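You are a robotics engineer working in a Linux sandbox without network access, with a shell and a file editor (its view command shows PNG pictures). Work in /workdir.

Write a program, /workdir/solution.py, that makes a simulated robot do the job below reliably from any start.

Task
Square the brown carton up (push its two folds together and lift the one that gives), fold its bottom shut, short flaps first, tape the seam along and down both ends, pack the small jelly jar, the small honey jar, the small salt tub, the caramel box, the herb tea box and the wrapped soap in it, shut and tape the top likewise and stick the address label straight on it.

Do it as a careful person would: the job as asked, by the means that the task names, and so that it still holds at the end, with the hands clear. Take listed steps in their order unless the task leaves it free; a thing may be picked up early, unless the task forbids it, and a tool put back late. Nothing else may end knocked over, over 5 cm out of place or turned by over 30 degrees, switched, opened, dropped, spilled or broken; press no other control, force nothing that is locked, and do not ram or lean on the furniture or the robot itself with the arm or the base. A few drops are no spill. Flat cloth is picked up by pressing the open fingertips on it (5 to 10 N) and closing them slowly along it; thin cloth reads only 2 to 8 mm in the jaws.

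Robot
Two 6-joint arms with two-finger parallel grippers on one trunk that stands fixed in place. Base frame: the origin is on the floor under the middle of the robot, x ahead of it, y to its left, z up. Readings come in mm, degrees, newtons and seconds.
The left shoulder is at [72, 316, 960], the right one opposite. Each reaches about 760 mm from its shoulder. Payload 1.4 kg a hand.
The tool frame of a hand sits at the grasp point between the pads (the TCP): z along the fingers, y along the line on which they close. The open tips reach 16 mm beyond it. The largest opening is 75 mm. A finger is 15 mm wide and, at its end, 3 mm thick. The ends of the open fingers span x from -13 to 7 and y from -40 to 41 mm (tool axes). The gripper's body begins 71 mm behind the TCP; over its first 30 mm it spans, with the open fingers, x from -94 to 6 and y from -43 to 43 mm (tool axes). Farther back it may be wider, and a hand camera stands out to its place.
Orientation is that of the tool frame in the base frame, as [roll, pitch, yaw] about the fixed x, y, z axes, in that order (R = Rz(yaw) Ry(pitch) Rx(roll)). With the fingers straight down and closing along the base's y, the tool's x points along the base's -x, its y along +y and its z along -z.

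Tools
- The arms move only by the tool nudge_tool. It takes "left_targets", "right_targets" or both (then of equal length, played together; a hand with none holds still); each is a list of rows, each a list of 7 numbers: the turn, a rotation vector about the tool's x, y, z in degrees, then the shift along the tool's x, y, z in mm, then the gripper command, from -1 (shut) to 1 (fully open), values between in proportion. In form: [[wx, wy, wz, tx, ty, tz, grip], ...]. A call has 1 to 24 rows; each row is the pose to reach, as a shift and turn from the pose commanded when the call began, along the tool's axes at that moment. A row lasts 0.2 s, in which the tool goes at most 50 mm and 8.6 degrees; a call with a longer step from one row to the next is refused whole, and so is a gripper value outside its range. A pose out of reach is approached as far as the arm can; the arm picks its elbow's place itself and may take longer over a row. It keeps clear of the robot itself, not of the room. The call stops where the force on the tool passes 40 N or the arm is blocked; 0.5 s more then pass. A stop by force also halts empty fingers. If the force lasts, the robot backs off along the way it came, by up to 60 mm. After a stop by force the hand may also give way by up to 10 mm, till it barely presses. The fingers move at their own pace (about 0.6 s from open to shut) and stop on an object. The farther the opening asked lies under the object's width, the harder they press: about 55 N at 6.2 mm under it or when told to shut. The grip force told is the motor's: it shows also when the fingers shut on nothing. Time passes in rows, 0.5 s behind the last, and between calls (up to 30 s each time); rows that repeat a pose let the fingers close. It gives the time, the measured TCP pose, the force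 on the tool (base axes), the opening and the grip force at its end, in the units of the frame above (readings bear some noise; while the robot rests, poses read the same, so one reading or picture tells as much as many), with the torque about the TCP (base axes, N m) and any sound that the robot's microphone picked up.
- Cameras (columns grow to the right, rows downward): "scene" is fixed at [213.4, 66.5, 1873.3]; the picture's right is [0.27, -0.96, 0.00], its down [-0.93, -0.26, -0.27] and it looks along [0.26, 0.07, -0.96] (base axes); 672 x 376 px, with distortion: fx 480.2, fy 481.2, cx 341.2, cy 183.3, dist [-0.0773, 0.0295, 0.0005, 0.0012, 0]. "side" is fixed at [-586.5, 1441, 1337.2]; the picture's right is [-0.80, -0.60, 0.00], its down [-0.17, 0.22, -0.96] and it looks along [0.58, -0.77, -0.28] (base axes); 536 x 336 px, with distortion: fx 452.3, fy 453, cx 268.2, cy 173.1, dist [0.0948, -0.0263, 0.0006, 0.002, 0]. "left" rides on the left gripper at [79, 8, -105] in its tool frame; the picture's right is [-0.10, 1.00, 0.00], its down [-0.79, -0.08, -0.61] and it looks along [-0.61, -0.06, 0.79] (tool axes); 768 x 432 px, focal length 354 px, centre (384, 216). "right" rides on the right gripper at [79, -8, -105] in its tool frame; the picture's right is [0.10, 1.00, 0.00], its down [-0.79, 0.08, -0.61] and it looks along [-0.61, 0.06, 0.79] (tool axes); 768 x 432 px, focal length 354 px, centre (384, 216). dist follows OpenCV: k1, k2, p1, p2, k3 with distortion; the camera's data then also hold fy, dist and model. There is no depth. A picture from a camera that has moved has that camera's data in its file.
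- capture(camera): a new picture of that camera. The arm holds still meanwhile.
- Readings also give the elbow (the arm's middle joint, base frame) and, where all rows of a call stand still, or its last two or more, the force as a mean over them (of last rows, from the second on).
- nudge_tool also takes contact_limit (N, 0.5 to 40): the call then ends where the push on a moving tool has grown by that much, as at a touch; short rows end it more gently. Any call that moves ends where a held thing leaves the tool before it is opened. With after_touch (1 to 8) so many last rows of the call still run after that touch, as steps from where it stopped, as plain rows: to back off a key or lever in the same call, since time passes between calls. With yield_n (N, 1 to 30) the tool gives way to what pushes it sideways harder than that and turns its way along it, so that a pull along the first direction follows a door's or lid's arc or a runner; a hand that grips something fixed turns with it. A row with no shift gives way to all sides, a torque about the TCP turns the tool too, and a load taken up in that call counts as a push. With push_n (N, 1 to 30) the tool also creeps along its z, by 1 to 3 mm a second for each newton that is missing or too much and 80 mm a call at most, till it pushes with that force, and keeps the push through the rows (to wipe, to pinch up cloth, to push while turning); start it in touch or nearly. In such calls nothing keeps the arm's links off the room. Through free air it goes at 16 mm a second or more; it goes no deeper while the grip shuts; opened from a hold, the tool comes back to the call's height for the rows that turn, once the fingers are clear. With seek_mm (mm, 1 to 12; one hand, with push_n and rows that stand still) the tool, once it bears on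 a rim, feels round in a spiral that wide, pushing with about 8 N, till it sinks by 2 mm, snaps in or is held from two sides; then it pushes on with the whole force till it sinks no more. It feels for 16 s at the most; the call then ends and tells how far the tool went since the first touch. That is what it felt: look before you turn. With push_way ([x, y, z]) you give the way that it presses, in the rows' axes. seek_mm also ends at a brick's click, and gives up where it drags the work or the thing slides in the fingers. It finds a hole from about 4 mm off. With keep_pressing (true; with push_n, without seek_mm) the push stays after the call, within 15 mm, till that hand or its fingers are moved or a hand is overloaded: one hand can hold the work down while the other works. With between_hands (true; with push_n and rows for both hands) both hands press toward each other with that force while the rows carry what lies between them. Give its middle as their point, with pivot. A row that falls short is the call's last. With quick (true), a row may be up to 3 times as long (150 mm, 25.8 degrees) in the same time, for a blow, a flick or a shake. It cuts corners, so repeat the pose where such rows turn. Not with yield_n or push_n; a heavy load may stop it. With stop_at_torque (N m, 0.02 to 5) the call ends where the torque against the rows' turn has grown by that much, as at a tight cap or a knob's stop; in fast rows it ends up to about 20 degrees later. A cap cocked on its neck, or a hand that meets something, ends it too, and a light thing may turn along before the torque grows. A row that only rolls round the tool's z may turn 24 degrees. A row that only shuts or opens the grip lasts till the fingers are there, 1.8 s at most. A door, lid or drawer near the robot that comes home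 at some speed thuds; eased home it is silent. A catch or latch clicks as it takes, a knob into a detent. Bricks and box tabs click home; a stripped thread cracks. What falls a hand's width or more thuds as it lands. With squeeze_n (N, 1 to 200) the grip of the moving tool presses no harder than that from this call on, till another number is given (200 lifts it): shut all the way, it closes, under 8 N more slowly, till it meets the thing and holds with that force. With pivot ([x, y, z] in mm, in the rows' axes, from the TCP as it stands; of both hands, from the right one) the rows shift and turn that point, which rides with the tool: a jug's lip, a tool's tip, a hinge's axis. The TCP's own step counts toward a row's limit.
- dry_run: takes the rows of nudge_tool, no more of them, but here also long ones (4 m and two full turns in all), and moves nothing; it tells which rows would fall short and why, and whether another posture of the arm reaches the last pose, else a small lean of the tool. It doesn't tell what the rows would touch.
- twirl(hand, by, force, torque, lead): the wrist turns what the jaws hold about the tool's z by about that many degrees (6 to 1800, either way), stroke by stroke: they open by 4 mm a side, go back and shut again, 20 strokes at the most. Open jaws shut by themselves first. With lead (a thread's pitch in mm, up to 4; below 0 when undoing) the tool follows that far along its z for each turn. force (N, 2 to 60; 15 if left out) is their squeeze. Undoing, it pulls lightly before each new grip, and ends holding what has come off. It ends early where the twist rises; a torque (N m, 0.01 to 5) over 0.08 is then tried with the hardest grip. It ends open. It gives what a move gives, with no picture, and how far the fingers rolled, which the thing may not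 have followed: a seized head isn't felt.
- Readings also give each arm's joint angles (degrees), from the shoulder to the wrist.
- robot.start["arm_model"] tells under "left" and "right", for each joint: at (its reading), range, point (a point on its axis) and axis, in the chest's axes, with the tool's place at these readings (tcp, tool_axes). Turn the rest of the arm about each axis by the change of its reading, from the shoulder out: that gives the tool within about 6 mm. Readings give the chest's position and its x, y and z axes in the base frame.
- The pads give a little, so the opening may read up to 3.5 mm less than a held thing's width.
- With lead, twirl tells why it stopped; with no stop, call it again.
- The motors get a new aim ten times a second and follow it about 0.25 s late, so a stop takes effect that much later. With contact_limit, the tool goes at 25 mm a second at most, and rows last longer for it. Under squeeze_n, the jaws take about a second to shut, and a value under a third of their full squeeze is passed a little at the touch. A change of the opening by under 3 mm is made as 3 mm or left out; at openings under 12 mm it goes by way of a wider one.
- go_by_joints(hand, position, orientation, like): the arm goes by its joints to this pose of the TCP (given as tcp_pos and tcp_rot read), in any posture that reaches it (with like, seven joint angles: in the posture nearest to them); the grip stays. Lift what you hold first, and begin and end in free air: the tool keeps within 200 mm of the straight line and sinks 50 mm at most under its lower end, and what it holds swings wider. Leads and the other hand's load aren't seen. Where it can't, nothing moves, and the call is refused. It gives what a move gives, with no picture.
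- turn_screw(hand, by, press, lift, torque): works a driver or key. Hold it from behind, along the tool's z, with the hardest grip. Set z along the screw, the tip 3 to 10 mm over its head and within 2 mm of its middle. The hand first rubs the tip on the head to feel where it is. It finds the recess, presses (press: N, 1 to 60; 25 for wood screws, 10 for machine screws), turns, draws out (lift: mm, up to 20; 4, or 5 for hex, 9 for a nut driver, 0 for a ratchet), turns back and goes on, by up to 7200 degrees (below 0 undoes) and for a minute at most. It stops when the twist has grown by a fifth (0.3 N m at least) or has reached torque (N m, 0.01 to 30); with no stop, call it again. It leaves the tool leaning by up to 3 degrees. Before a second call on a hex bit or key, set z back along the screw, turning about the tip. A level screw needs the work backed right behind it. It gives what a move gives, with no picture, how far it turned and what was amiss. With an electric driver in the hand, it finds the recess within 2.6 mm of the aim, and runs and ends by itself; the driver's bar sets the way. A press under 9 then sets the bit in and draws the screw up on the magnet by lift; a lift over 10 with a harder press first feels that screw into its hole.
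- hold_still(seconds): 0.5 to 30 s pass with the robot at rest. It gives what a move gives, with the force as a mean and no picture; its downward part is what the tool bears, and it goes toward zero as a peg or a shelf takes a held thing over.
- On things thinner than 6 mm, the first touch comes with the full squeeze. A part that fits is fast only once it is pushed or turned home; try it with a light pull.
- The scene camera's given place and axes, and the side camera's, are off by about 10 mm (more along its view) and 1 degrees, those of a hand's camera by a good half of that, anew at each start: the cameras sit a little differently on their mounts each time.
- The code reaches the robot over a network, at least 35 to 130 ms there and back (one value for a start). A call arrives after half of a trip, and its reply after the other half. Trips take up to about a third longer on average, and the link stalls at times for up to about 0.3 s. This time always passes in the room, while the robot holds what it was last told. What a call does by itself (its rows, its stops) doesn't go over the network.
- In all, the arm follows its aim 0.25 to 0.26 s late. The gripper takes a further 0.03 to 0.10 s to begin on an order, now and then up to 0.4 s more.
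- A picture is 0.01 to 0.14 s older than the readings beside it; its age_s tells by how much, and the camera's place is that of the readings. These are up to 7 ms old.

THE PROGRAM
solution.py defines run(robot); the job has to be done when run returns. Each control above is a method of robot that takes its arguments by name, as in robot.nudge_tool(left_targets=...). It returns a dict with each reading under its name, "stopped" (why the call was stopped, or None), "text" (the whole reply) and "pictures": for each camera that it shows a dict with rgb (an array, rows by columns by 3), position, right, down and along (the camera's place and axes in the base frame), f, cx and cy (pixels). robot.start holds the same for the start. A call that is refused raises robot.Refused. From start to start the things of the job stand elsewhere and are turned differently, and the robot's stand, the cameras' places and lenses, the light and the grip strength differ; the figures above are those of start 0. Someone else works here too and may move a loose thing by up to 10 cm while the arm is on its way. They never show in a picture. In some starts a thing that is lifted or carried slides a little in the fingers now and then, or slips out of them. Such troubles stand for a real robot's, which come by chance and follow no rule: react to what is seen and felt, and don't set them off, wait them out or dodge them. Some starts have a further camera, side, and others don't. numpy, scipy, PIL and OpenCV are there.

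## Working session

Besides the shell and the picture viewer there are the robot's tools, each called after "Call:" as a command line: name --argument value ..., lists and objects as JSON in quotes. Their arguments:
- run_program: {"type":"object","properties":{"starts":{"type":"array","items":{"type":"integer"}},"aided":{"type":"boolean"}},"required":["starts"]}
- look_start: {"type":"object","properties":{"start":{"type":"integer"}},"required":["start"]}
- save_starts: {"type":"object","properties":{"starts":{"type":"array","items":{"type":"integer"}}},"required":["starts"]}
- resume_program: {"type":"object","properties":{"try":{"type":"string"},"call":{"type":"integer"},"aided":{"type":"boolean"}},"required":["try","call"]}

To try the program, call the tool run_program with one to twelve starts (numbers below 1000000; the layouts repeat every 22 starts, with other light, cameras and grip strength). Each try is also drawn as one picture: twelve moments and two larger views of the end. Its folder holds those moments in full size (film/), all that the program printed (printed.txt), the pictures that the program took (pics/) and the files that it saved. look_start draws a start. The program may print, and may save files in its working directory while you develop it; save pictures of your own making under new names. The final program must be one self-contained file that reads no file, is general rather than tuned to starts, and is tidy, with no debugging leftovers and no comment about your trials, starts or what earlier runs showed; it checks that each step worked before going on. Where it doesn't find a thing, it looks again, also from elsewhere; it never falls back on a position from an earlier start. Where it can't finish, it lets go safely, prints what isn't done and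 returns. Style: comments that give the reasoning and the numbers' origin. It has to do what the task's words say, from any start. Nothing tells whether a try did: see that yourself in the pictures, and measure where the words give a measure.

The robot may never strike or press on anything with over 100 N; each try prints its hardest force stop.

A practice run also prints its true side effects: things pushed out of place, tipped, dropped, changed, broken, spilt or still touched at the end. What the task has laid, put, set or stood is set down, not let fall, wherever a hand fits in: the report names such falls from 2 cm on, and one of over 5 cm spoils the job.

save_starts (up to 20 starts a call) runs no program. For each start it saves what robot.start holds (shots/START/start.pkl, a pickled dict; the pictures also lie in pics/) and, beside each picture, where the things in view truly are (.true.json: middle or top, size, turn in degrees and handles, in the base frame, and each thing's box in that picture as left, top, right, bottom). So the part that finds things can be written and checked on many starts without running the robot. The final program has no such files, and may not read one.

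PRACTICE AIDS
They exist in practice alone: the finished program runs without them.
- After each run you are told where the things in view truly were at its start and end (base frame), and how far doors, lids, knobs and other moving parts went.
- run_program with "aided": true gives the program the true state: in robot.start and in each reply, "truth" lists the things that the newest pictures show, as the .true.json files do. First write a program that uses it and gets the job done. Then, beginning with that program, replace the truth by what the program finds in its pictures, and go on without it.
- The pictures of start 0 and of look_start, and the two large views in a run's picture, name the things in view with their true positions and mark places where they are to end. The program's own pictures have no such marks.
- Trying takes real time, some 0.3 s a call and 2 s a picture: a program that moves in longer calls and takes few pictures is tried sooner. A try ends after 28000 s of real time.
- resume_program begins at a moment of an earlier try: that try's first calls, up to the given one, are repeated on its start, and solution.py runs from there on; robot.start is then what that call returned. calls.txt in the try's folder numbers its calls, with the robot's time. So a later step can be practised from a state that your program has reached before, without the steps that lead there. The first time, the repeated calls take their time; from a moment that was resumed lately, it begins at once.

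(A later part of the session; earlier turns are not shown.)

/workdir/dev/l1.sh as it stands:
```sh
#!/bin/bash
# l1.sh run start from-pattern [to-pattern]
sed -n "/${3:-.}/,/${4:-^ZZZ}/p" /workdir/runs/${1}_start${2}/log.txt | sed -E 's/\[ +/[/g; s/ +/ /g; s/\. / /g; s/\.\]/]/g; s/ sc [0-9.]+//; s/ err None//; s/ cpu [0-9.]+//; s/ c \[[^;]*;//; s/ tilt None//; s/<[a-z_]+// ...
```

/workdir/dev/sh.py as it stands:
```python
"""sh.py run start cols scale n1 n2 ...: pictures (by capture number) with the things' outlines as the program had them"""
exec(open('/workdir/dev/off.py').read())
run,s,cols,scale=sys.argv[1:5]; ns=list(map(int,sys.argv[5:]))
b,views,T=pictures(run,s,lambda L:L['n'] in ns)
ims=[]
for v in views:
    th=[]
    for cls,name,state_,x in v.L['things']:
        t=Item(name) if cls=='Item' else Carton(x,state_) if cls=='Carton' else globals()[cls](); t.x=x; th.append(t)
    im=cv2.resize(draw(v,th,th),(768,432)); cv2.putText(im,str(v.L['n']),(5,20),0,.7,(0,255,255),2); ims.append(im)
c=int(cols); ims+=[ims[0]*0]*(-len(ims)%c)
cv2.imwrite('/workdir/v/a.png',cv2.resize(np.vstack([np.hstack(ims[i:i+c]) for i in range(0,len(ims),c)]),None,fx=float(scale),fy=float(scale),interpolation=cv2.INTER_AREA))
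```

```bash
cd /workdir; export OMP_NUM_THREADS=1; for f in runs/09[0-9]_*/log.txt runs/102_*/log.txt; do grep -A4 "CKPT fold call" $f | grep -m1 "saw carton" | sed -E "s/ +/ /g; s/moved.*cin/ /; s/^/$(echo $f | cut -d/ -f2) /" | cut -c1-130; done; python3 dev/sh.py 102 13 2 0.9 151 152 170 171
```

```text
094_start0  saw carton [453. -22. -27. 90. -0. 0. -0. 2.]   [452, -22, 892] yaw -26.0 tilt None; bb=-1 fb=1 lb=-1 rb=-0 bw=91 lw=8
094_start11  saw carton [471. -22. -29. 91. -1. 4. 1. 4.]   [473, -25, 891] yaw -28.0 tilt None; bb=-1 fb=0 lb=-1 rb=-0 bw=89 lw=9
094_start3  saw carton [450. -25. -29. 93. 0. 6. -0. 4.]   [453, -25, 891] yaw -28.0 tilt None; bb=-1 fb=0 lb=1 rb=-0 bw=88 lw=92 
094_start4  saw carton [448. -27. -30. 93. -0. 1. -1. 4.]   [452, -31, 891] yaw -29.0 tilt None; bb=-1 fb=0 lb=1 rb=-0 bw=88 lw=92
094_start5  saw carton [437. -19. -28. 93. 8. -0. 3. 6.]   [440, -23, 891] yaw -28.0 tilt None; bb=2 fb=0 lb=-3 rb=-0 bw=88 lw=92 
094_start6  saw carton [452. -19. -27. 90. -0. 2. -0. 6.]   [454, -20, 891] yaw -26.0 tilt None; bb=-1 fb=0 lb=1 rb=-0 bw=90 lw=90
094_start7  saw carton [491. -34. -27. 91. -0. -1. -2. 5.]   [492, -37, 891] yaw -27.0 tilt None; bb=-1 fb=0 lb=-1 rb=-0 bw=89 lw=
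094_start8  saw carton [449. -22. -31. 93. -0. 2. 2. -1.]   [453, -24, 891] yaw -31.0 tilt None; bb=-1 fb=0 lb=1 rb=0 bw=88 lw=92 
096_start1  saw carton [472. -39. -35. 90. -2. 1. 1. 3.]   [475, -43, 891] yaw -35.0 tilt None; bb=-1 fb=0 lb=-1 rb=-0 bw=90 lw=90
096_start13  saw carton [451. -36. -37. 89. 1. -1. 4. 4.]   [448, -36, 891] yaw -36.0 tilt None; bb=-1 fb=0 lb=-0 rb=-0 bw=92 lw=8
096_start14  saw carton [468. -38. -36. 93. -0. 0. -0. 2.]   [474, -40, 891] yaw -36.0 tilt None; bb=-1 fb=0 lb=-1 rb=0 bw=88 lw=9
096_start16  saw carton [471. -41. -35. 90. -1. -0. -0. 8.]   [475, -40, 891] yaw -34.0 tilt None; bb=-1 fb=0 lb=-1 rb=-0 bw=90 lw
096_start17  saw carton [462. -63. -38. 91. -1. 3. 1. 5.]   [462, -62, 891] yaw -38.0 tilt None; bb=-1 fb=0 lb=-1 rb=-0 bw=90 lw=9
096_start19  saw carton [471. -36. -36. 88. 1. 3. 1. 4.]   [470, -38, 891] yaw -36.0 tilt None; bb=-1 fb=0 lb=1 rb=-0 bw=92 lw=88 
096_start20  saw carton [472. -43. -34. 91. 1. -1. 1. 2.]   [473, -44, 891] yaw -34.0 tilt None; bb=-1 fb=0 lb=-1 rb=0 bw=90 lw=90
096_start21  saw carton [473. -41. -37. 92. -0. 0. 1. -6.]   [473, -45, 891] yaw -35.0 tilt None; bb=-1 fb=0 lb=-1 rb=-0 bw=89 lw=
096_start9  saw carton [450. -39. -35. 92. 0. -0. -3. 6.]   [454, -40, 892] yaw -35.0 tilt None; bb=-1 fb=0 lb=-2 rb=0 bw=89 lw=91
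097_start9  saw carton [450. -39. -36. 92. 0. -0. -3. 6.]   [454, -40, 892] yaw -35.0 tilt None; bb=-1 fb=0 lb=-2 rb=0 bw=89 lw=91
098_start5  saw carton [389. -86. -74. 108. 7. 0. 18. 2.]   [395, -121, 891] yaw -74.0 tilt None; bb=-3 fb=-1 lb=4 rb=-0 bw=53 lw=
102_start0  saw carton [471. -47. -41. 93. 1. 0. 6. -6.]   [469, -53, 892] yaw -41.0 tilt None; bb=-1 fb=0 lb=-1 rb=-0 bw=87 lw=93
102_start10  saw carton [481. -43. -36. 92. -0. -2. -1. 3.]   [485, -43, 891] yaw -35.0 tilt None; bb=-1 fb=0 lb=-1 rb=-0 bw=89 lw
102_start11  saw carton [461. -41. -36. 91. -1. -0. 2. 4.]   [462, -45, 891] yaw -35.0 tilt None; bb=-1 fb=0 lb=-1 rb=-0 bw=89 lw=
102_start12  saw carton [465. -56. -42. 91. 9. -4. 4. 3.]   [462, -58, 891] yaw -42.0 tilt None; bb=-0 fb=0 lb=-3 rb=0 bw=91 lw=89
102_start13  saw carton [461. -20. -27. 83. -1. 1. 1. 4.]   [452, -18, 892] yaw -26.0 tilt None; bb=-1 fb=0 lb=1 rb=-0 bw=98 lw=82
102_start2  saw carton [473. -41. -33. 89. -0. 2. 1. 6.]   [474, -41, 891] yaw -33.0 tilt None; bb=-1 fb=0 lb=0 rb=-0 bw=92 lw=88 
102_start3  saw carton [473. -39. -32. 86. -1. -0. 0. -1.]   [471, -34, 891] yaw -31.0 tilt None; bb=-1 fb=0 lb=0 rb=-0 bw=95 lw=8
102_start4  saw carton [435. -34. -38. 91. -0. 0. -1. 2.]   [440, -35, 892] yaw -38.0 tilt None; bb=-1 fb=0 lb=0 rb=-0 bw=88 lw=92
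102_start6  saw carton [476. -47. -38. 91. -0. 4. 1. 4.]   [478, -48, 891] yaw -38.0 tilt None; bb=-1 fb=0 lb=-0 rb=-0 bw=89 lw=91
102_start7  saw carton [478. -26. -34. 91. 0. -1. -1. 5.]   [479, -30, 891] yaw -34.0 tilt None; bb=-1 fb=0 lb=-0 rb=0 bw=89 lw=91
102_start8  saw carton [483. -43. -35. 91. -1. 3. 3. -2.]   [483, -45, 891] yaw -35.0 tilt None; bb=-0 fb=0 lb=1 rb=-0 bw=89 lw=91
```

View /workdir/v/a.png

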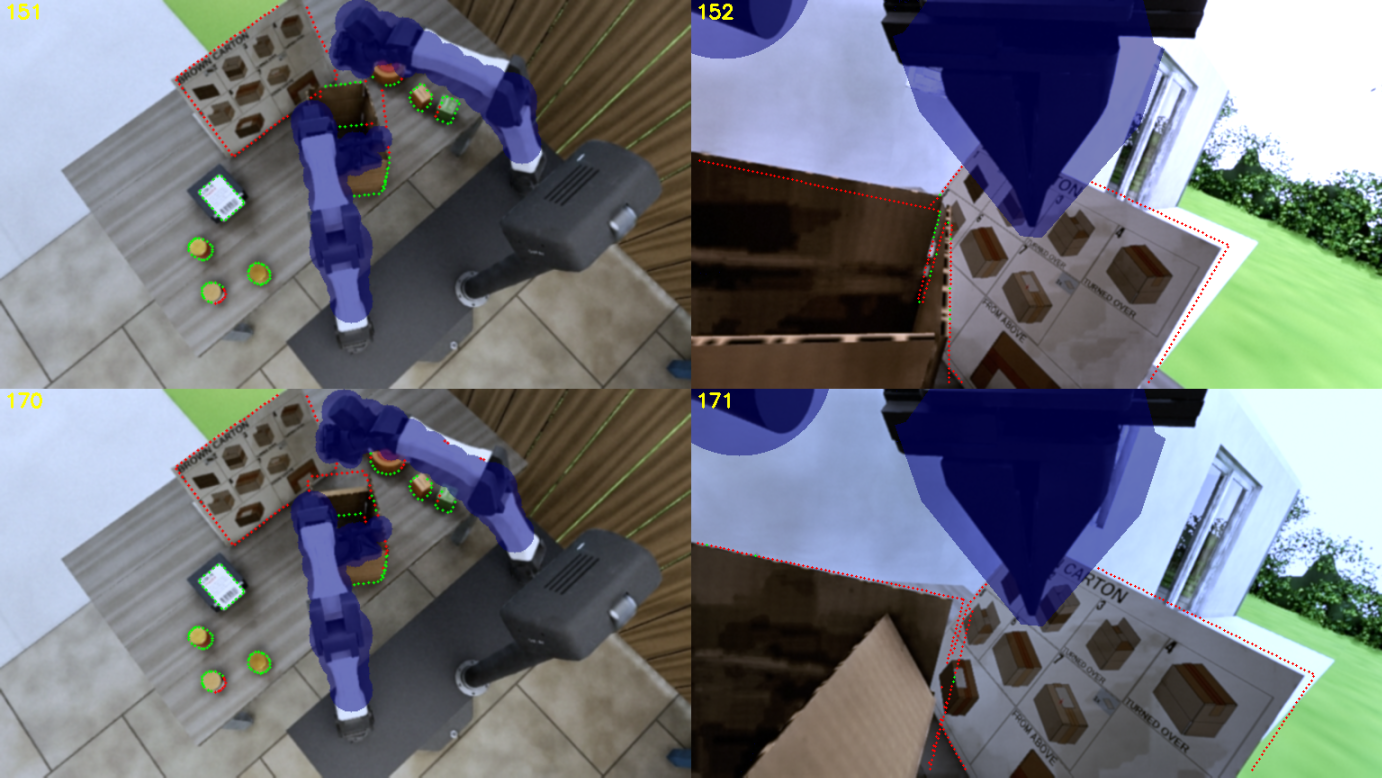

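```bash
cd /workdir; dev/l1.sh 102 0 "CKPT turn" | grep -v "^ r " | cut -c1-150 | head -64; for s in 3 7 10 11; do echo == $s;  dev/l1.sh 102 $s "CKPT turn" "CKPT pack" | grep -E "pinch|saw|recog|^ !" | cut -c1-125 | head -20; done
```

```text
CKPT turn call 412 t 568
 dq [6.1 -6.9 0.2 -62.3 -8.9 41.5]
#413 go | l [502 51 974] e[29 -29 94] f[-4.4 9.2 -29 ] g0
#414 go | r [360 -59 880] e[0 -1 -2] f[-1.4 -0.6 1.7] g75
 saw carton [481 -51 -32 87 84 90 85 88] moved 4 sup 0.73/227 cin [480, -46, 891] yaw -32.0; bb=90 fb=90 lb=90 ft=-1 lt=1 bw=92 lw=88
#418 pinch | l [493 38 971] e[31 -28 92] f[-3 6.7 -24.5] g0 | r [365 -49 880] e[0 -1 -2] f[-4.9 -1.4 3.5] g75
#419 pinch | l [488 27 971] e[32 -30 91] f[-2.9 7.3 -22.3] g0 | r [371 -40 881] e[0 -1 -1] f[-3.3 -0.9 2.3] g75
#420 pinch | l [480 24 973] e[24 -34 93] f[-3.5 7.4 -24.7] g0 | r [371 -33 886] e[1 6 4] f[-0.6 0.5 0.7] g75
#421 pinch | l [462 12 975] e[7 -46 96] f[-4.2 8.6 -28 ] g0 | r [373 -11 904] e[3 27 21] f[1.2 1.3 -0.1] g75
#422 pinch | l [462 12 975] e[7 -46 96] f[-4.2 8.6 -28 ] g0 | r [373 -11 904] e[3 27 21] f[0.5 1 0.3] g75
#423 pinch | l [455 15 999] e[-2 -41 93] f[-4 7.3 -29.4] g0 | r [379 -11 940] e[6 29 29] f[-1.5 -0.4 0.4] g75
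#424 pinch | l [470 26 999] e[13 -31 93] f[-2.4 6.3 -26.5] g0 | r [378 -25 927] e[6 15 17] f[-2.4 -1.4 1.6] g75
#425 pinch | l [480 32 1000] e[22 -25 92] f[-2 5.7 -25.3] g0 | r [375 -36 918] e[3 5 5] f[-2.5 -1.6 1.7] g75
#426 pinch | l [492 59 1016] e[20 -19 90] f[-3.2 5.1 -31.8] g0 | r [356 -61 925] e[-1 0 -1] f[-1.7 -0.4 2.2] g75
 dq [-19 -18.9 16.2 -32.3 -28.1 0.9]
#427 go | l [320 216 1010] e[10 -15 19] f[0.8 3.8 -19.7] g75
#428 go | r [305 -235 987] e[-1 -2 0] f[-0.6 -0 1.8] g75
 recognise on flaps [0.0, 0.74] [490 -27 -41 87 84 90 86 85]
 dq [5.6 -9.3 -13.9 -9.6 -23.9 7.9]
#432 go | l [534 56 937] e[35 -41 101] f[-1.1 1.5 -13.4] g0
#433 shove | l [511 58 901] e[27 -26 65] f[-1.9 2.3 -13.9] g0
#434 shove | l [506 49 901] e[30 -26 65] f[-1.4 1 -14.4] g0
#435 shove | l [497 39 901] e[29 -26 65] f[-1.3 0.8 -13.9] g0
#436 shove | l [498 38 901] e[31 -26 65] f[-2.1 1 -14 ] g0
#437 shove | l [497 37 901] e[30 -27 65] f[-2 1.3 -13.7] g0
#438 shove | l [518 42 937] e[37 -35 100] f[-2 2 -12.1] g0
 dq [-22.9 -18.4 15.9 -32.3 -29.3 1.3]
#439 go | l [321 218 1010] e[12 -13 19] f[2.1 3.2 -21.2] g75
 saw carton [472 -44 -36 88 83 90 86 80] moved 12 sup 0.83/383 cin [467, -41, 891] yaw -36.0; bb=90 fb=90 lb=90 rb=90 lw=88 rw=88
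#443 go | r [477 -169 832] e[0 2 -3] f[0.1 -0.1 -0.2] g0
#444 shove | r [491 -157 836] e[1 -2 2] f[1.1 1 -2.3] g0
#445 shove | r [497 -146 835] e[1 -1 1] f[2.3 1.8 -3.3] g0
#446 shove | r [499 -142 835] e[0 -1 0] f[2.7 2.3 -4.2] g0
#447 shove | r [499 -140 834] e[0 1 -1] f[1.9 1.7 -2.8] g0
#448 shove | r [486 -156 833] e[-1 1 -2] f[-3.3 -2.4 4.3] g0
#449 go | r [307 -233 986] e[1 0 -1] f[-1.1 -0.2 3.4] g75
 saw carton [481 -29 -31 88 86 90 86 81] moved 8 sup 0.80/379 cin [475, -27, 891] yaw -31.0; bb=90 fb=90 lb=90 rb=90 bw=92 lw=88
 dq [13.8 -6.2 0 -78.9 -14.5 56.1]
#453 go | l [500 68 970] e[33 -30 91] f[-20.8 20.6 -46.1] g0
#454 go | r [355 -43 880] e[-2 -2 -2] f[2.5 1.1 -2 ] g75
 saw carton [482 -33 -31 89 83 90 85 90] moved 4 sup 0.69/283 cin [475, -27, 891] yaw -31.0; bb=90 fb=90 lb=90 lt=1 bw=92 lw=88
#458 pinch | l [490 53 961] e[29 -30 82] f[-18.5 20.2 -40.6] g0 | r [366 -33 883] e[1 -1 2] f[1.6 0.3 -1.5] g75
#459 pinch | l [487 45 966] e[31 -29 87] f[-15.9 18.3 -39.2] g0 | r [372 -23 883] e[1 0 1] f[-1 -0.5 0.6] g75
#460 pinch | l [483 41 967] e[27 -34 88] f[-17.4 19.7 -42 ] g0 | r [373 -18 887] e[3 5 5] f[-1 0.5 1.1] g75
#461 pinch | l [468 33 969] e[13 -41 90] f[-18.8 21.1 -45.9] g0 | r [373 4 904] e[3 26 22] f[2.1 1.8 -1 ] g75
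#462 pinch | l [468 33 969] e[13 -41 90] f[-18.7 21.2 -45.9] g0 | r [373 4 905] e[3 27 22] f[1.8 1.6 -0.8] g75
#463 pinch | l [464 36 994] e[7 -38 89] f[-18.7 19.9 -47.2] g0 | r [375 8 941] e[3 31 30] f[5.6 2.7 -4.4] g75
#464 pinch | l [474 44 996] e[16 -30 91] f[-16.4 18.2 -43.5] g0 | r [377 -7 927] e[4 17 18] f[-0.6 -1.1 0.4] g75
#465 pinch | l [480 49 996] e[22 -25 88] f[-16.2 17.8 -41.3] g0 | r [375 -21 917] e[2 4 5] f[-1.5 -1.1 1.4] g75
#466 pinch | l [492 75 1010] e[21 -21 85] f[-23.4 19.8 -49 ] g0 | r [358 -46 924] e[0 0 -1] f[-3.8 -0.8 3.1] g75
 dq [-22.7 -18.9 15.9 -31 -28.8 0.1]
#467 go | l [319 219 1010] e[10 -11 20] f[2.5 2.2 -22.8] g75
#468 go | r [306 -232 986] e[-1 1 0] f[-1.1 -0.7 4 ] g75
 recognise on flaps [0.54, 0.75] [486 -6 -41 87 86 90 86 86]
 dq [5.4 -10.3 -9.7 -13.6 -25.4 8.2]
#472 go | l [530 78 931] e[37 -40 94] f[-2.7 2.6 -13.5] g0
#473 shove | l [510 78 900] e[31 -27 64] f[-2.4 2.8 -14.7] g0
#474 shove | l [502 68 900] e[30 -28 65] f[-2 2.2 -14.3] g0
#475 shove | l [494 58 901] e[30 -28 65] f[-2.3 2.2 -14.3] g0
#476 shove | l [486 49 901] e[31 -29 65] f[-1.7 1.7 -14.3] g0
#477 shove | l [486 48 901] e[32 -27 65] f[-1.8 1.1 -14.5] g0
#478 shove | l [486 47 901] e[32 -28 65] f[-1.9 1.4 -14 ] g0
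#479 shove | l [506 51 933] e[38 -38 96] f[-2.5 3.4 -11.4] g0
 dq [-20.1 -19.3 16.8 -32.2 -28.4 1.2]
== 3
 saw carton [477 -41 -34 87 81 86 94 91] moved 6 sup 0.72/249 cin [471, -36, 891] yaw -34.0; bb=90 fb=90 lb=90 bt=1 bw=93 lw=
#344 pinch | l [457 78 869] e[-2 1 -6] f[0.9 -1.1 0.1] g0 | r [359 -38 881] e[-1 -1 -1] f[4.5 1.2 -3.1] g75
#345 pinch | l [453 69 872] e[0 1 -3] f[0.5 -1.4 -0.3] g0 | r [365 -30 880] e[-1 -3 -2] f[2.4 0.6 -2.2] g75
#346 pinch | l [454 69 872] e[0 1 -3] f[-1.5 -1.9 0.2] g0 | r [365 -30 879] e[-1 -2 -3] f[3.3 2.5 -1.4] g75
#347 pinch | l [455 70 872] e[1 1 -3] f[-4.3 -5.2 0.7] g0 | r [364 -31 878] e[-2 -3 -4] f[5.9 6.2 -1.4] g75
#348 pinch | l [455 70 872] e[1 1 -3] f[-4.3 -5.2 0.7] g0 | r [364 -31 878] e[-2 -3 -4] f[6.2 6.3 -1.5] g75
#349 pinch | l [456 69 897] e[1 1 -3] f[-3.8 -5.5 0.9] g0 | r [365 -32 905] e[-3 -3 -4] f[4.4 5.5 -1.3] g75
#350 pinch | l [462 65 927] e[1 1 -3] f[-4.4 -5 0 ] g0 | r [372 -37 936] e[-3 -2 -6] f[3.4 5.4 -0.2] g75
#351 pinch | l [470 59 955] e[1 0 -2] f[-3.5 -5.5 -0.5] g0 | r [384 -45 967] e[-3 -3 -5] f[2.2 4.7 1.2] g75
#352 pinch | l [482 49 976] e[-1 0 0] f[-2.9 -6.2 -1.5] g0 | r [403 -59 985] e[-4 -3 -8] f[2.5 4.5 2 ] g75
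#353 pinch | l [511 29 972] e[-1 -1 1] f[-3 -5.9 -1.5] g0 | r [434 -80 981] e[-3 -4 -8] f[2.5 4.6 2 ] g75
#354 pinch | l [540 9 960] e[-2 -1 2] f[-2.7 -5.8 -1 ] g0 | r [461 -98 968] e[-5 -3 -7] f[3.5 5 1.5] g75
#355 pinch | l [563 -7 943] e[-3 -1 2] f[-2.9 -5.9 -1.5] g0 | r [488 -115 953] e[-4 -4 -6] f[4 5.6 0.6] g75
#356 pinch | l [581 -19 929] e[-2 -1 3] f[-3.2 -5.4 -1.4] g0 | r [506 -127 939] e[-2 -4 -5] f[3.4 5.5 0.9] g75
#357 pinch | l [596 -24 923] e[2 1 10] f[-2.9 -6.5 -1.7] g0 | r [518 -130 936] e[-1 -1 6] f[4.5 5.8 -1.1] g75
#358 pinch | l [595 -24 918] e[1 1 5] f[-0.5 -2.6 -1 ] g0 | r [520 -130 937] e[1 0 7] f[2.2 2.3 -1.9] g75
#359 pinch | l [595 -23 918] e[1 1 2] f[0.3 -0.5 -0.6] g0 | r [518 -131 936] e[-1 -2 2] f[0.5 0.2 -1.4] g75
#360 pinch | l [609 -2 934] e[1 1 1] f[-1 0.8 -0.1] g0 | r [502 -152 949] e[0 -3 0] f[1.3 0.5 -1 ] g75
 recognise on end [0.0, -0.05] [532 -78 -34 90 0 0 0 0]
== 7
 saw carton [490 -51 -35 88 88 87 97 83] moved 8 sup 0.79/314 cin [485, -51, 891] yaw -35.0; bb=90 fb=90 lb=90 rb=90 lt=1 lw=
 saw carton [491 -52 -36 88 88 87 96 79] moved inf sup 0.80/317 cin [485, -51, 891] yaw -35.0; bb=90 fb=90 lb=90 rb=90 lt=1 l
 saw carton [490 -51 -36 88 88 84 96 76] moved inf sup 0.77/308 cin [485, -51, 891] yaw -35.0; bb=90 fb=90 lb=90 rb=90 lt=1 l
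 saw carton [503 -43 -33 87 86 83 95 75] moved 15 sup 0.47/145 cin [485, -51, 891] yaw -35.0; bb=90 fb=90 lb=90 bt=1 lt=1 bw=
#500 pinch | l [483 76 870] e[-2 1 -5] f[0.7 -1.3 -1.2] g0 | r [385 -39 880] e[-1 -1 -2] f[2.5 0.6 -1.9] g75
#501 pinch | l [480 67 871] e[1 1 -4] f[0.9 -1.4 -0.8] g0 | r [391 -30 881] e[-1 -1 -1] f[1 0.3 -0.5] g75
#502 pinch | l [480 68 871] e[0 1 -4] f[-1.5 -1.8 0.5] g0 | r [390 -30 880] e[-1 0 -1] f[2.2 2.2 -0.4] g75
#503 pinch | l [481 69 870] e[1 2 -4] f[-4.4 -5 1.2] g0 | r [391 -31 880] e[0 -1 -2] f[3.9 5.6 -0 ] g75
#504 pinch | l [481 69 870] e[1 2 -4] f[-4.4 -5 1.1] g0 | r [391 -31 880] e[0 -1 -2] f[4.1 5.8 -0.1] g75
#505 pinch | l [482 67 897] e[0 1 -4] f[-3.8 -5.1 1.4] g0 | r [392 -34 906] e[-1 -2 -3] f[3.3 5.2 -0.2] g75
#506 pinch | l [486 64 927] e[0 1 -4] f[-3.7 -5.3 0.6] g0 | r [399 -38 937] e[-2 -2 -5] f[0.7 3.9 2.2] g75
#507 pinch | l [494 58 952] e[-1 1 -4] f[-3.4 -5.4 -0.3] g0 | r [410 -46 969] e[-3 -2 -2] f[3.1 4.9 -0.1] g75
#508 pinch | l [507 46 977] e[-1 -1 1] f[-3.5 -5.1 -1.2] g0 | r [430 -59 986] e[-3 -2 -8] f[1.9 3.9 2.4] g75
#509 pinch | l [536 26 975] e[-1 -2 3] f[-2.6 -5.8 -1.6] g0 | r [459 -79 981] e[-4 -2 -8] f[1.9 3.9 3 ] g75
#510 pinch | l [566 7 960] e[-1 -1 2] f[-2.4 -6.1 -1.8] g0 | r [490 -99 970] e[-2 -3 -6] f[3.3 5.1 1.3] g75
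#511 pinch | l [591 -10 946] e[-1 -2 5] f[-2.1 -6.2 -1.8] g0 | r [513 -115 953] e[-4 -2 -5] f[3.3 5 1.7] g75
#512 pinch | l [609 -19 931] e[0 -1 4] f[-2.7 -6 -2 ] g0 | r [532 -125 938] e[-2 -1 -5] f[2.9 4.6 1.9] g75
#513 pinch | l [620 -27 920] e[1 -1 7] f[-2.6 -6.1 -1.8] g0 | r [542 -133 929] e[-3 -1 -2] f[3.3 5 1 ] g75
#514 pinch | l [620 -28 918] e[1 -2 5] f[-0.4 -2.1 -0.6] g0 | r [545 -132 930] e[0 -1 0] f[1.1 1.5 0.4] g75
#515 pinch | l [621 -26 917] e[1 -1 1] f[0.2 0 -0.5] g0 | r [545 -133 930] e[0 -1 -4] f[-0.6 -0.6 0.6] g75
== 10
 saw carton [485 -32 -34 88 86 84 84 91] moved 7 sup 0.74/251 cin [481, -25, 891] yaw -33.0; bb=90 fb=90 lb=90 bt=1 bw=92 lw=
#364 pinch | l [465 86 871] e[-2 0 -4] f[1.4 -1.6 -0.2] g0 | r [370 -27 884] e[1 0 2] f[2.1 0.8 -1.1] g75
#365 pinch | l [464 80 872] e[2 3 -3] f[0.1 -2.2 -0.4] g0 | r [375 -20 881] e[1 -2 -1] f[0.6 0.3 -0.4] g75
#366 pinch | l [463 79 872] e[1 2 -3] f[-2.1 -2.4 -0.3] g0 | r [374 -20 880] e[0 -1 -2] f[2 2.2 -0.2] g75
#367 pinch | l [464 79 871] e[1 2 -4] f[-4.6 -5.7 0.1] g0 | r [374 -21 879] e[0 -2 -3] f[4.8 6 -0.6] g75
#368 pinch | l [464 79 871] e[1 2 -4] f[-4.6 -5.7 0.1] g0 | r [374 -21 879] e[0 -2 -3] f[4.8 6 -0.6] g75
#369 pinch | l [463 75 899] e[0 -1 -2] f[-4.8 -4.1 -0.2] g0 | r [374 -25 903] e[-2 -4 -6] f[3 5.3 0.4] g75
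#370 pinch | l [469 72 927] e[0 -1 -4] f[-4.7 -4.4 -0.5] g0 | r [381 -30 935] e[-2 -4 -6] f[1.3 4.4 2.2] g75
#371 pinch | l [477 67 952] e[0 0 -5] f[-4.2 -4.9 -0.9] g0 | r [394 -38 967] e[-2 -4 -4] f[2 4.7 1.3] g75
#372 pinch | l [490 56 981] e[-1 -2 5] f[-3.4 -5.2 -1.3] g0 | r [414 -51 985] e[-1 -4 -8] f[2.1 4.5 2.2] g75
#373 pinch | l [518 36 978] e[-3 -2 7] f[-2.2 -5.8 -1.4] g0 | r [445 -71 981] e[-1 -4 -8] f[2.8 5 1.7] g75
#374 pinch | l [546 17 967] e[-3 -2 8] f[-2 -6 -1.5] g0 | r [473 -90 967] e[-2 -3 -8] f[3.3 5.2 1.9] g75
#375 pinch | l [572 1 951] e[-3 -2 9] f[-3 -5.6 -2.1] g0 | r [497 -105 951] e[-2 -2 -7] f[3.3 5 2 ] g75
#376 pinch | l [590 -10 935] e[-1 -2 9] f[-2.8 -5.7 -2.1] g0 | r [515 -116 938] e[-1 -3 -6] f[2.8 4.9 2.3] g75
#377 pinch | l [602 -16 922] e[-1 -1 9] f[-3.4 -5.6 -2.6] g0 | r [525 -122 932] e[-2 -1 2] f[3.7 5.3 0.6] g75
#378 pinch | l [603 -16 919] e[1 0 5] f[-0.7 -2.2 -1 ] g0 | r [527 -121 934] e[0 -1 3] f[1.6 1.9 -0.4] g75
#379 pinch | l [604 -14 917] e[2 1 1] f[0.3 -0.3 -0.4] g0 | r [528 -122 935] e[0 -2 1] f[0.3 0.1 -0.6] g75
#380 pinch | l [617 5 934] e[1 -1 1] f[-1.8 1.7 -0.3] g0 | r [511 -141 949] e[1 -2 0] f[0.9 0.2 -0.8] g75
 recognise on end [0.71, 0.51] [550 -68 -36 91 4 0 2 1]
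 saw carton [549 -68 -36 90 5 1 1 1] moved inf sup 0.71/280 cin [584, -94, 837] yaw 55.0; bb=90 fb=90 lb=90 bt=1 ft=1 lw=88
== 11
 saw carton [496 -50 -32 87 80 88 48 69] moved 18 sup 0.72/294 cin [487, -49, 891] yaw -31.0; bb=90 fb=90 lb=90 rb=90 ft=1 lw
 saw carton [497 -51 -32 87 80 88 47 71] moved inf sup 0.73/299 cin [488, -49, 891] yaw -31.0; bb=90 fb=90 lb=90 rb=90 ft=1 l
 saw carton [497 -50 -31 87 80 88 46 74] moved inf sup 0.74/305 cin [489, -49, 891] yaw -31.0; bb=90 fb=90 lb=90 rb=90 ft=1 l
 saw carton [497 -50 -31 87 80 88 44 76] moved inf sup 0.72/299 cin [489, -49, 891] yaw -31.0; bb=90 fb=90 lb=90 rb=90 ft=1 l
 saw carton [498 -50 -31 87 78 87 42 82] moved inf sup 0.74/313 cin [489, -49, 891] yaw -31.0; bb=90 fb=90 lb=90 rb=90 lw=88
#401 pinch | l [474 69 876] e[-2 1 1] f[0.6 -1.8 0.1] g0 | r [381 -49 880] e[0 0 -2] f[-3.3 -1 2.4] g75
#402 pinch | l [470 60 873] e[0 2 -2] f[1 -1.9 -1.2] g0 | r [387 -39 881] e[1 0 -1] f[-1.8 -0.5 0.7] g75
#403 pinch | l [470 60 872] e[0 1 -3] f[-1.3 -2.2 -0.1] g0 | r [387 -39 880] e[1 1 -2] f[-0.4 1.5 1 ] g75
#404 pinch | l [471 61 872] e[0 2 -3] f[-3.7 -6 0.2] g0 | r [386 -41 879] e[1 0 -3] f[2.5 5.6 0.6] g75
#405 pinch | l [471 61 871] e[0 2 -3] f[-3.6 -6.2 0.2] g0 | r [386 -41 879] e[0 0 -3] f[2.6 5.6 0.6] g75
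#406 pinch | l [471 59 896] e[-1 1 -5] f[-3.6 -5.4 0.8] g0 | r [388 -43 906] e[0 -1 -3] f[2.9 5.3 -0.2] g75
#407 pinch | l [476 56 928] e[-1 1 -3] f[-3.8 -5.3 0 ] g0 | r [394 -46 938] e[-1 0 -4] f[1.4 4.7 1.3] g75
#408 pinch | l [484 50 954] e[-2 0 -3] f[-3.5 -5.2 -0.6] g0 | r [407 -55 968] e[-1 -1 -4] f[1.8 4.7 1 ] g75
#409 pinch | l [497 40 976] e[-3 0 0] f[-2.9 -5.7 -1 ] g0 | r [428 -68 989] e[-1 -1 -4] f[2.2 4.6 2.2] g75
#410 pinch | l [528 22 970] e[-3 0 -1] f[-2.9 -5.8 -1.3] g0 | r [459 -86 984] e[-1 0 -4] f[2 4.1 2.3] g75
#411 pinch | l [556 5 959] e[-4 0 1] f[-2.3 -6.3 -1 ] g0 | r [486 -103 971] e[-3 1 -4] f[2.4 4.1 2.1] g75
#412 pinch | l [584 -12 945] e[-2 0 4] f[-2.4 -6.2 -1.3] g0 | r [513 -119 957] e[-2 0 -1] f[3.2 4.9 1.3] g75
#413 pinch | l [602 -22 931] e[-1 0 5] f[-2.4 -6.4 -1.7] g0 | r [533 -130 943] e[1 0 -1] f[2.9 4.8 1.3] g75
#414 pinch | l [613 -28 921] e[-1 0 8] f[-2.8 -6.2 -1.9] g0 | r [545 -137 934] e[1 0 3] f[3.4 5.3 0.3] g75
#415 pinch | l [613 -30 917] e[0 -2 4] f[-1.2 -1.4 -1.5] g0 | r [546 -138 934] e[3 -1 3] f[1.2 1.9 -0.4] g75
```

```bash
cd /workdir; export OMP_NUM_THREADS=1; dev/l1.sh 102 0 "CKPT seal" "CKPT turn" | grep -v "^ r " | grep -nE "^ !|dq|anchored|\| l |tape [0-9]" | cut -c1-190 | head -60; dev/l1.sh 102 11 "CKPT turn" "pinch" | cut -c1-100 | sed -n '9,16p'
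```

```text
10:#242 go | l [411 -14 968] e[-1 -1 -1] f[0.5 -0.2 -0.3] g75
11:#243 hold_shut | l [405 -13 902] e[-7 0 3] f[2.8 -1.6 -25.1] g44
12: dq [1.8 1.8 -1.9 2.7 0.7 1.1]
15:#275 lift | l [414 -17 942] e[2 -3 -7] f[-2.1 1.7 4.9] g44
16:#276 go | l [246 330 976] e[2 0 2] f[-0.5 -0.1 -2.4] g44
19:#298 go | l [481 -50 937] e[3 1 3] f[0.4 -2.1 -0.6] g0
20:#299 brace | l [474 -53 906] e[-4 -1 7] f[0.7 -1.5 -20.7] g0
21: ! 310 heard: snap
23:#315 lift | l [480 -51 941] e[2 0 -8] f[-0.4 0.3 0.8] g0
24:#316 go | l [245 329 976] e[1 -1 2] f[-0.4 0.8 -3.4] g0
30:#323 go | l [302 232 986] e[-4 -1 0] f[0.6 -0.5 0.1] g75
36: tape 23 22 22 23 22 21 20 20 20 22 26 26 0 26
37:#337 go | l [342 35 834] e[0 0 -1] f[3 -2.7 -3.1] g0
38:#338 shove | l [358 25 834] e[-1 1 -1] f[3.1 -2.8 -4.2] g0
39:#339 shove | l [369 18 833] e[-1 0 -1] f[2.1 -2.1 -2.7] g0
40:#340 shove | l [380 12 835] e[0 0 0] f[1.9 -1.7 -2.1] g0
41:#341 shove | l [381 11 835] e[0 0 0] f[1.7 -1.5 -1.9] g0
42:#342 shove | l [381 11 835] e[0 0 0] f[1.4 -1.2 -1.7] g0
43:#343 shove | l [364 23 834] e[0 1 -1] f[-2.8 2.7 4 ] g0
44:#344 go | l [307 232 987] e[1 -1 0] f[0.9 -0.9 -3.5] g75
54:#357 go | l [430 -25 967] e[-3 -1 -2] f[0.1 -0.1 -0.2] g75
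55:#358 hold_shut | l [415 -17 901] e[-17 7 2] f[3.8 -2.1 -26.6] g44
56: ! 360 stopped in row 18 (right hand): the held thing left the tool; the commanded pose is now the measured one heard: thud stopped in row 18 (right hand): the held thing
58: dq [1.8 -2.9 2.6 -4.8 -0 6 ]
60: anchored [0.9 -2.8 -0.3 -13 -0 -3 ] 500
61: ! taping: the tape did not take
62:#391 lift | l [441 -36 1054] e[5 -10 101] f[7.1 -4.8 -18.5] g44
63: dq [-27.2 -13.1 16.9 -29.2 -38.6 -9.3]
64:#392 go | l [265 308 962] e[17 -19 -14] f[-11.3 9.1 -0.1] g44
65: dq [-0.5 -2.9 -2 -0.8 -9.1 -0.4]
71: dq [-21.7 -19 17.7 -31.8 -28.8 1.2]
72:#399 go | l [317 219 1004] e[8 -12 14] f[0.9 2.9 -19 ] g74
78: tape 22 22 21 21 22 20 20 20 21 22 26 25 28 26
#357 go | l [306 232 988] e[0 -1 1] f[-0.9 1.1 4 ] g75
 saw carton [496 -50 -32 87 80 88 48 69] moved 18 sup 0.72/294 cin [487, -49, 891] yaw -31.0; bb=90 
#361 go | l [480 79 876] e[-2 0 1] f[0.4 -0.7 -0.5] g0
#362 go | r [372 -62 881] e[1 -1 -1] f[-1.4 -0.5 1.6] g75
#366 go | l [306 234 986] e[0 1 -1] f[-0.8 0.7 3 ] g75
#367 go | r [306 -233 986] e[0 0 -1] f[-1.5 -0.9 4.7] g75
 saw carton [497 -51 -32 87 80 88 47 71] moved inf sup 0.73/299 cin [488, -49, 891] yaw -31.0; bb=90
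#371 go | l [480 79 876] e[-3 0 1] f[0.3 -0.9 -1.1] g0
```

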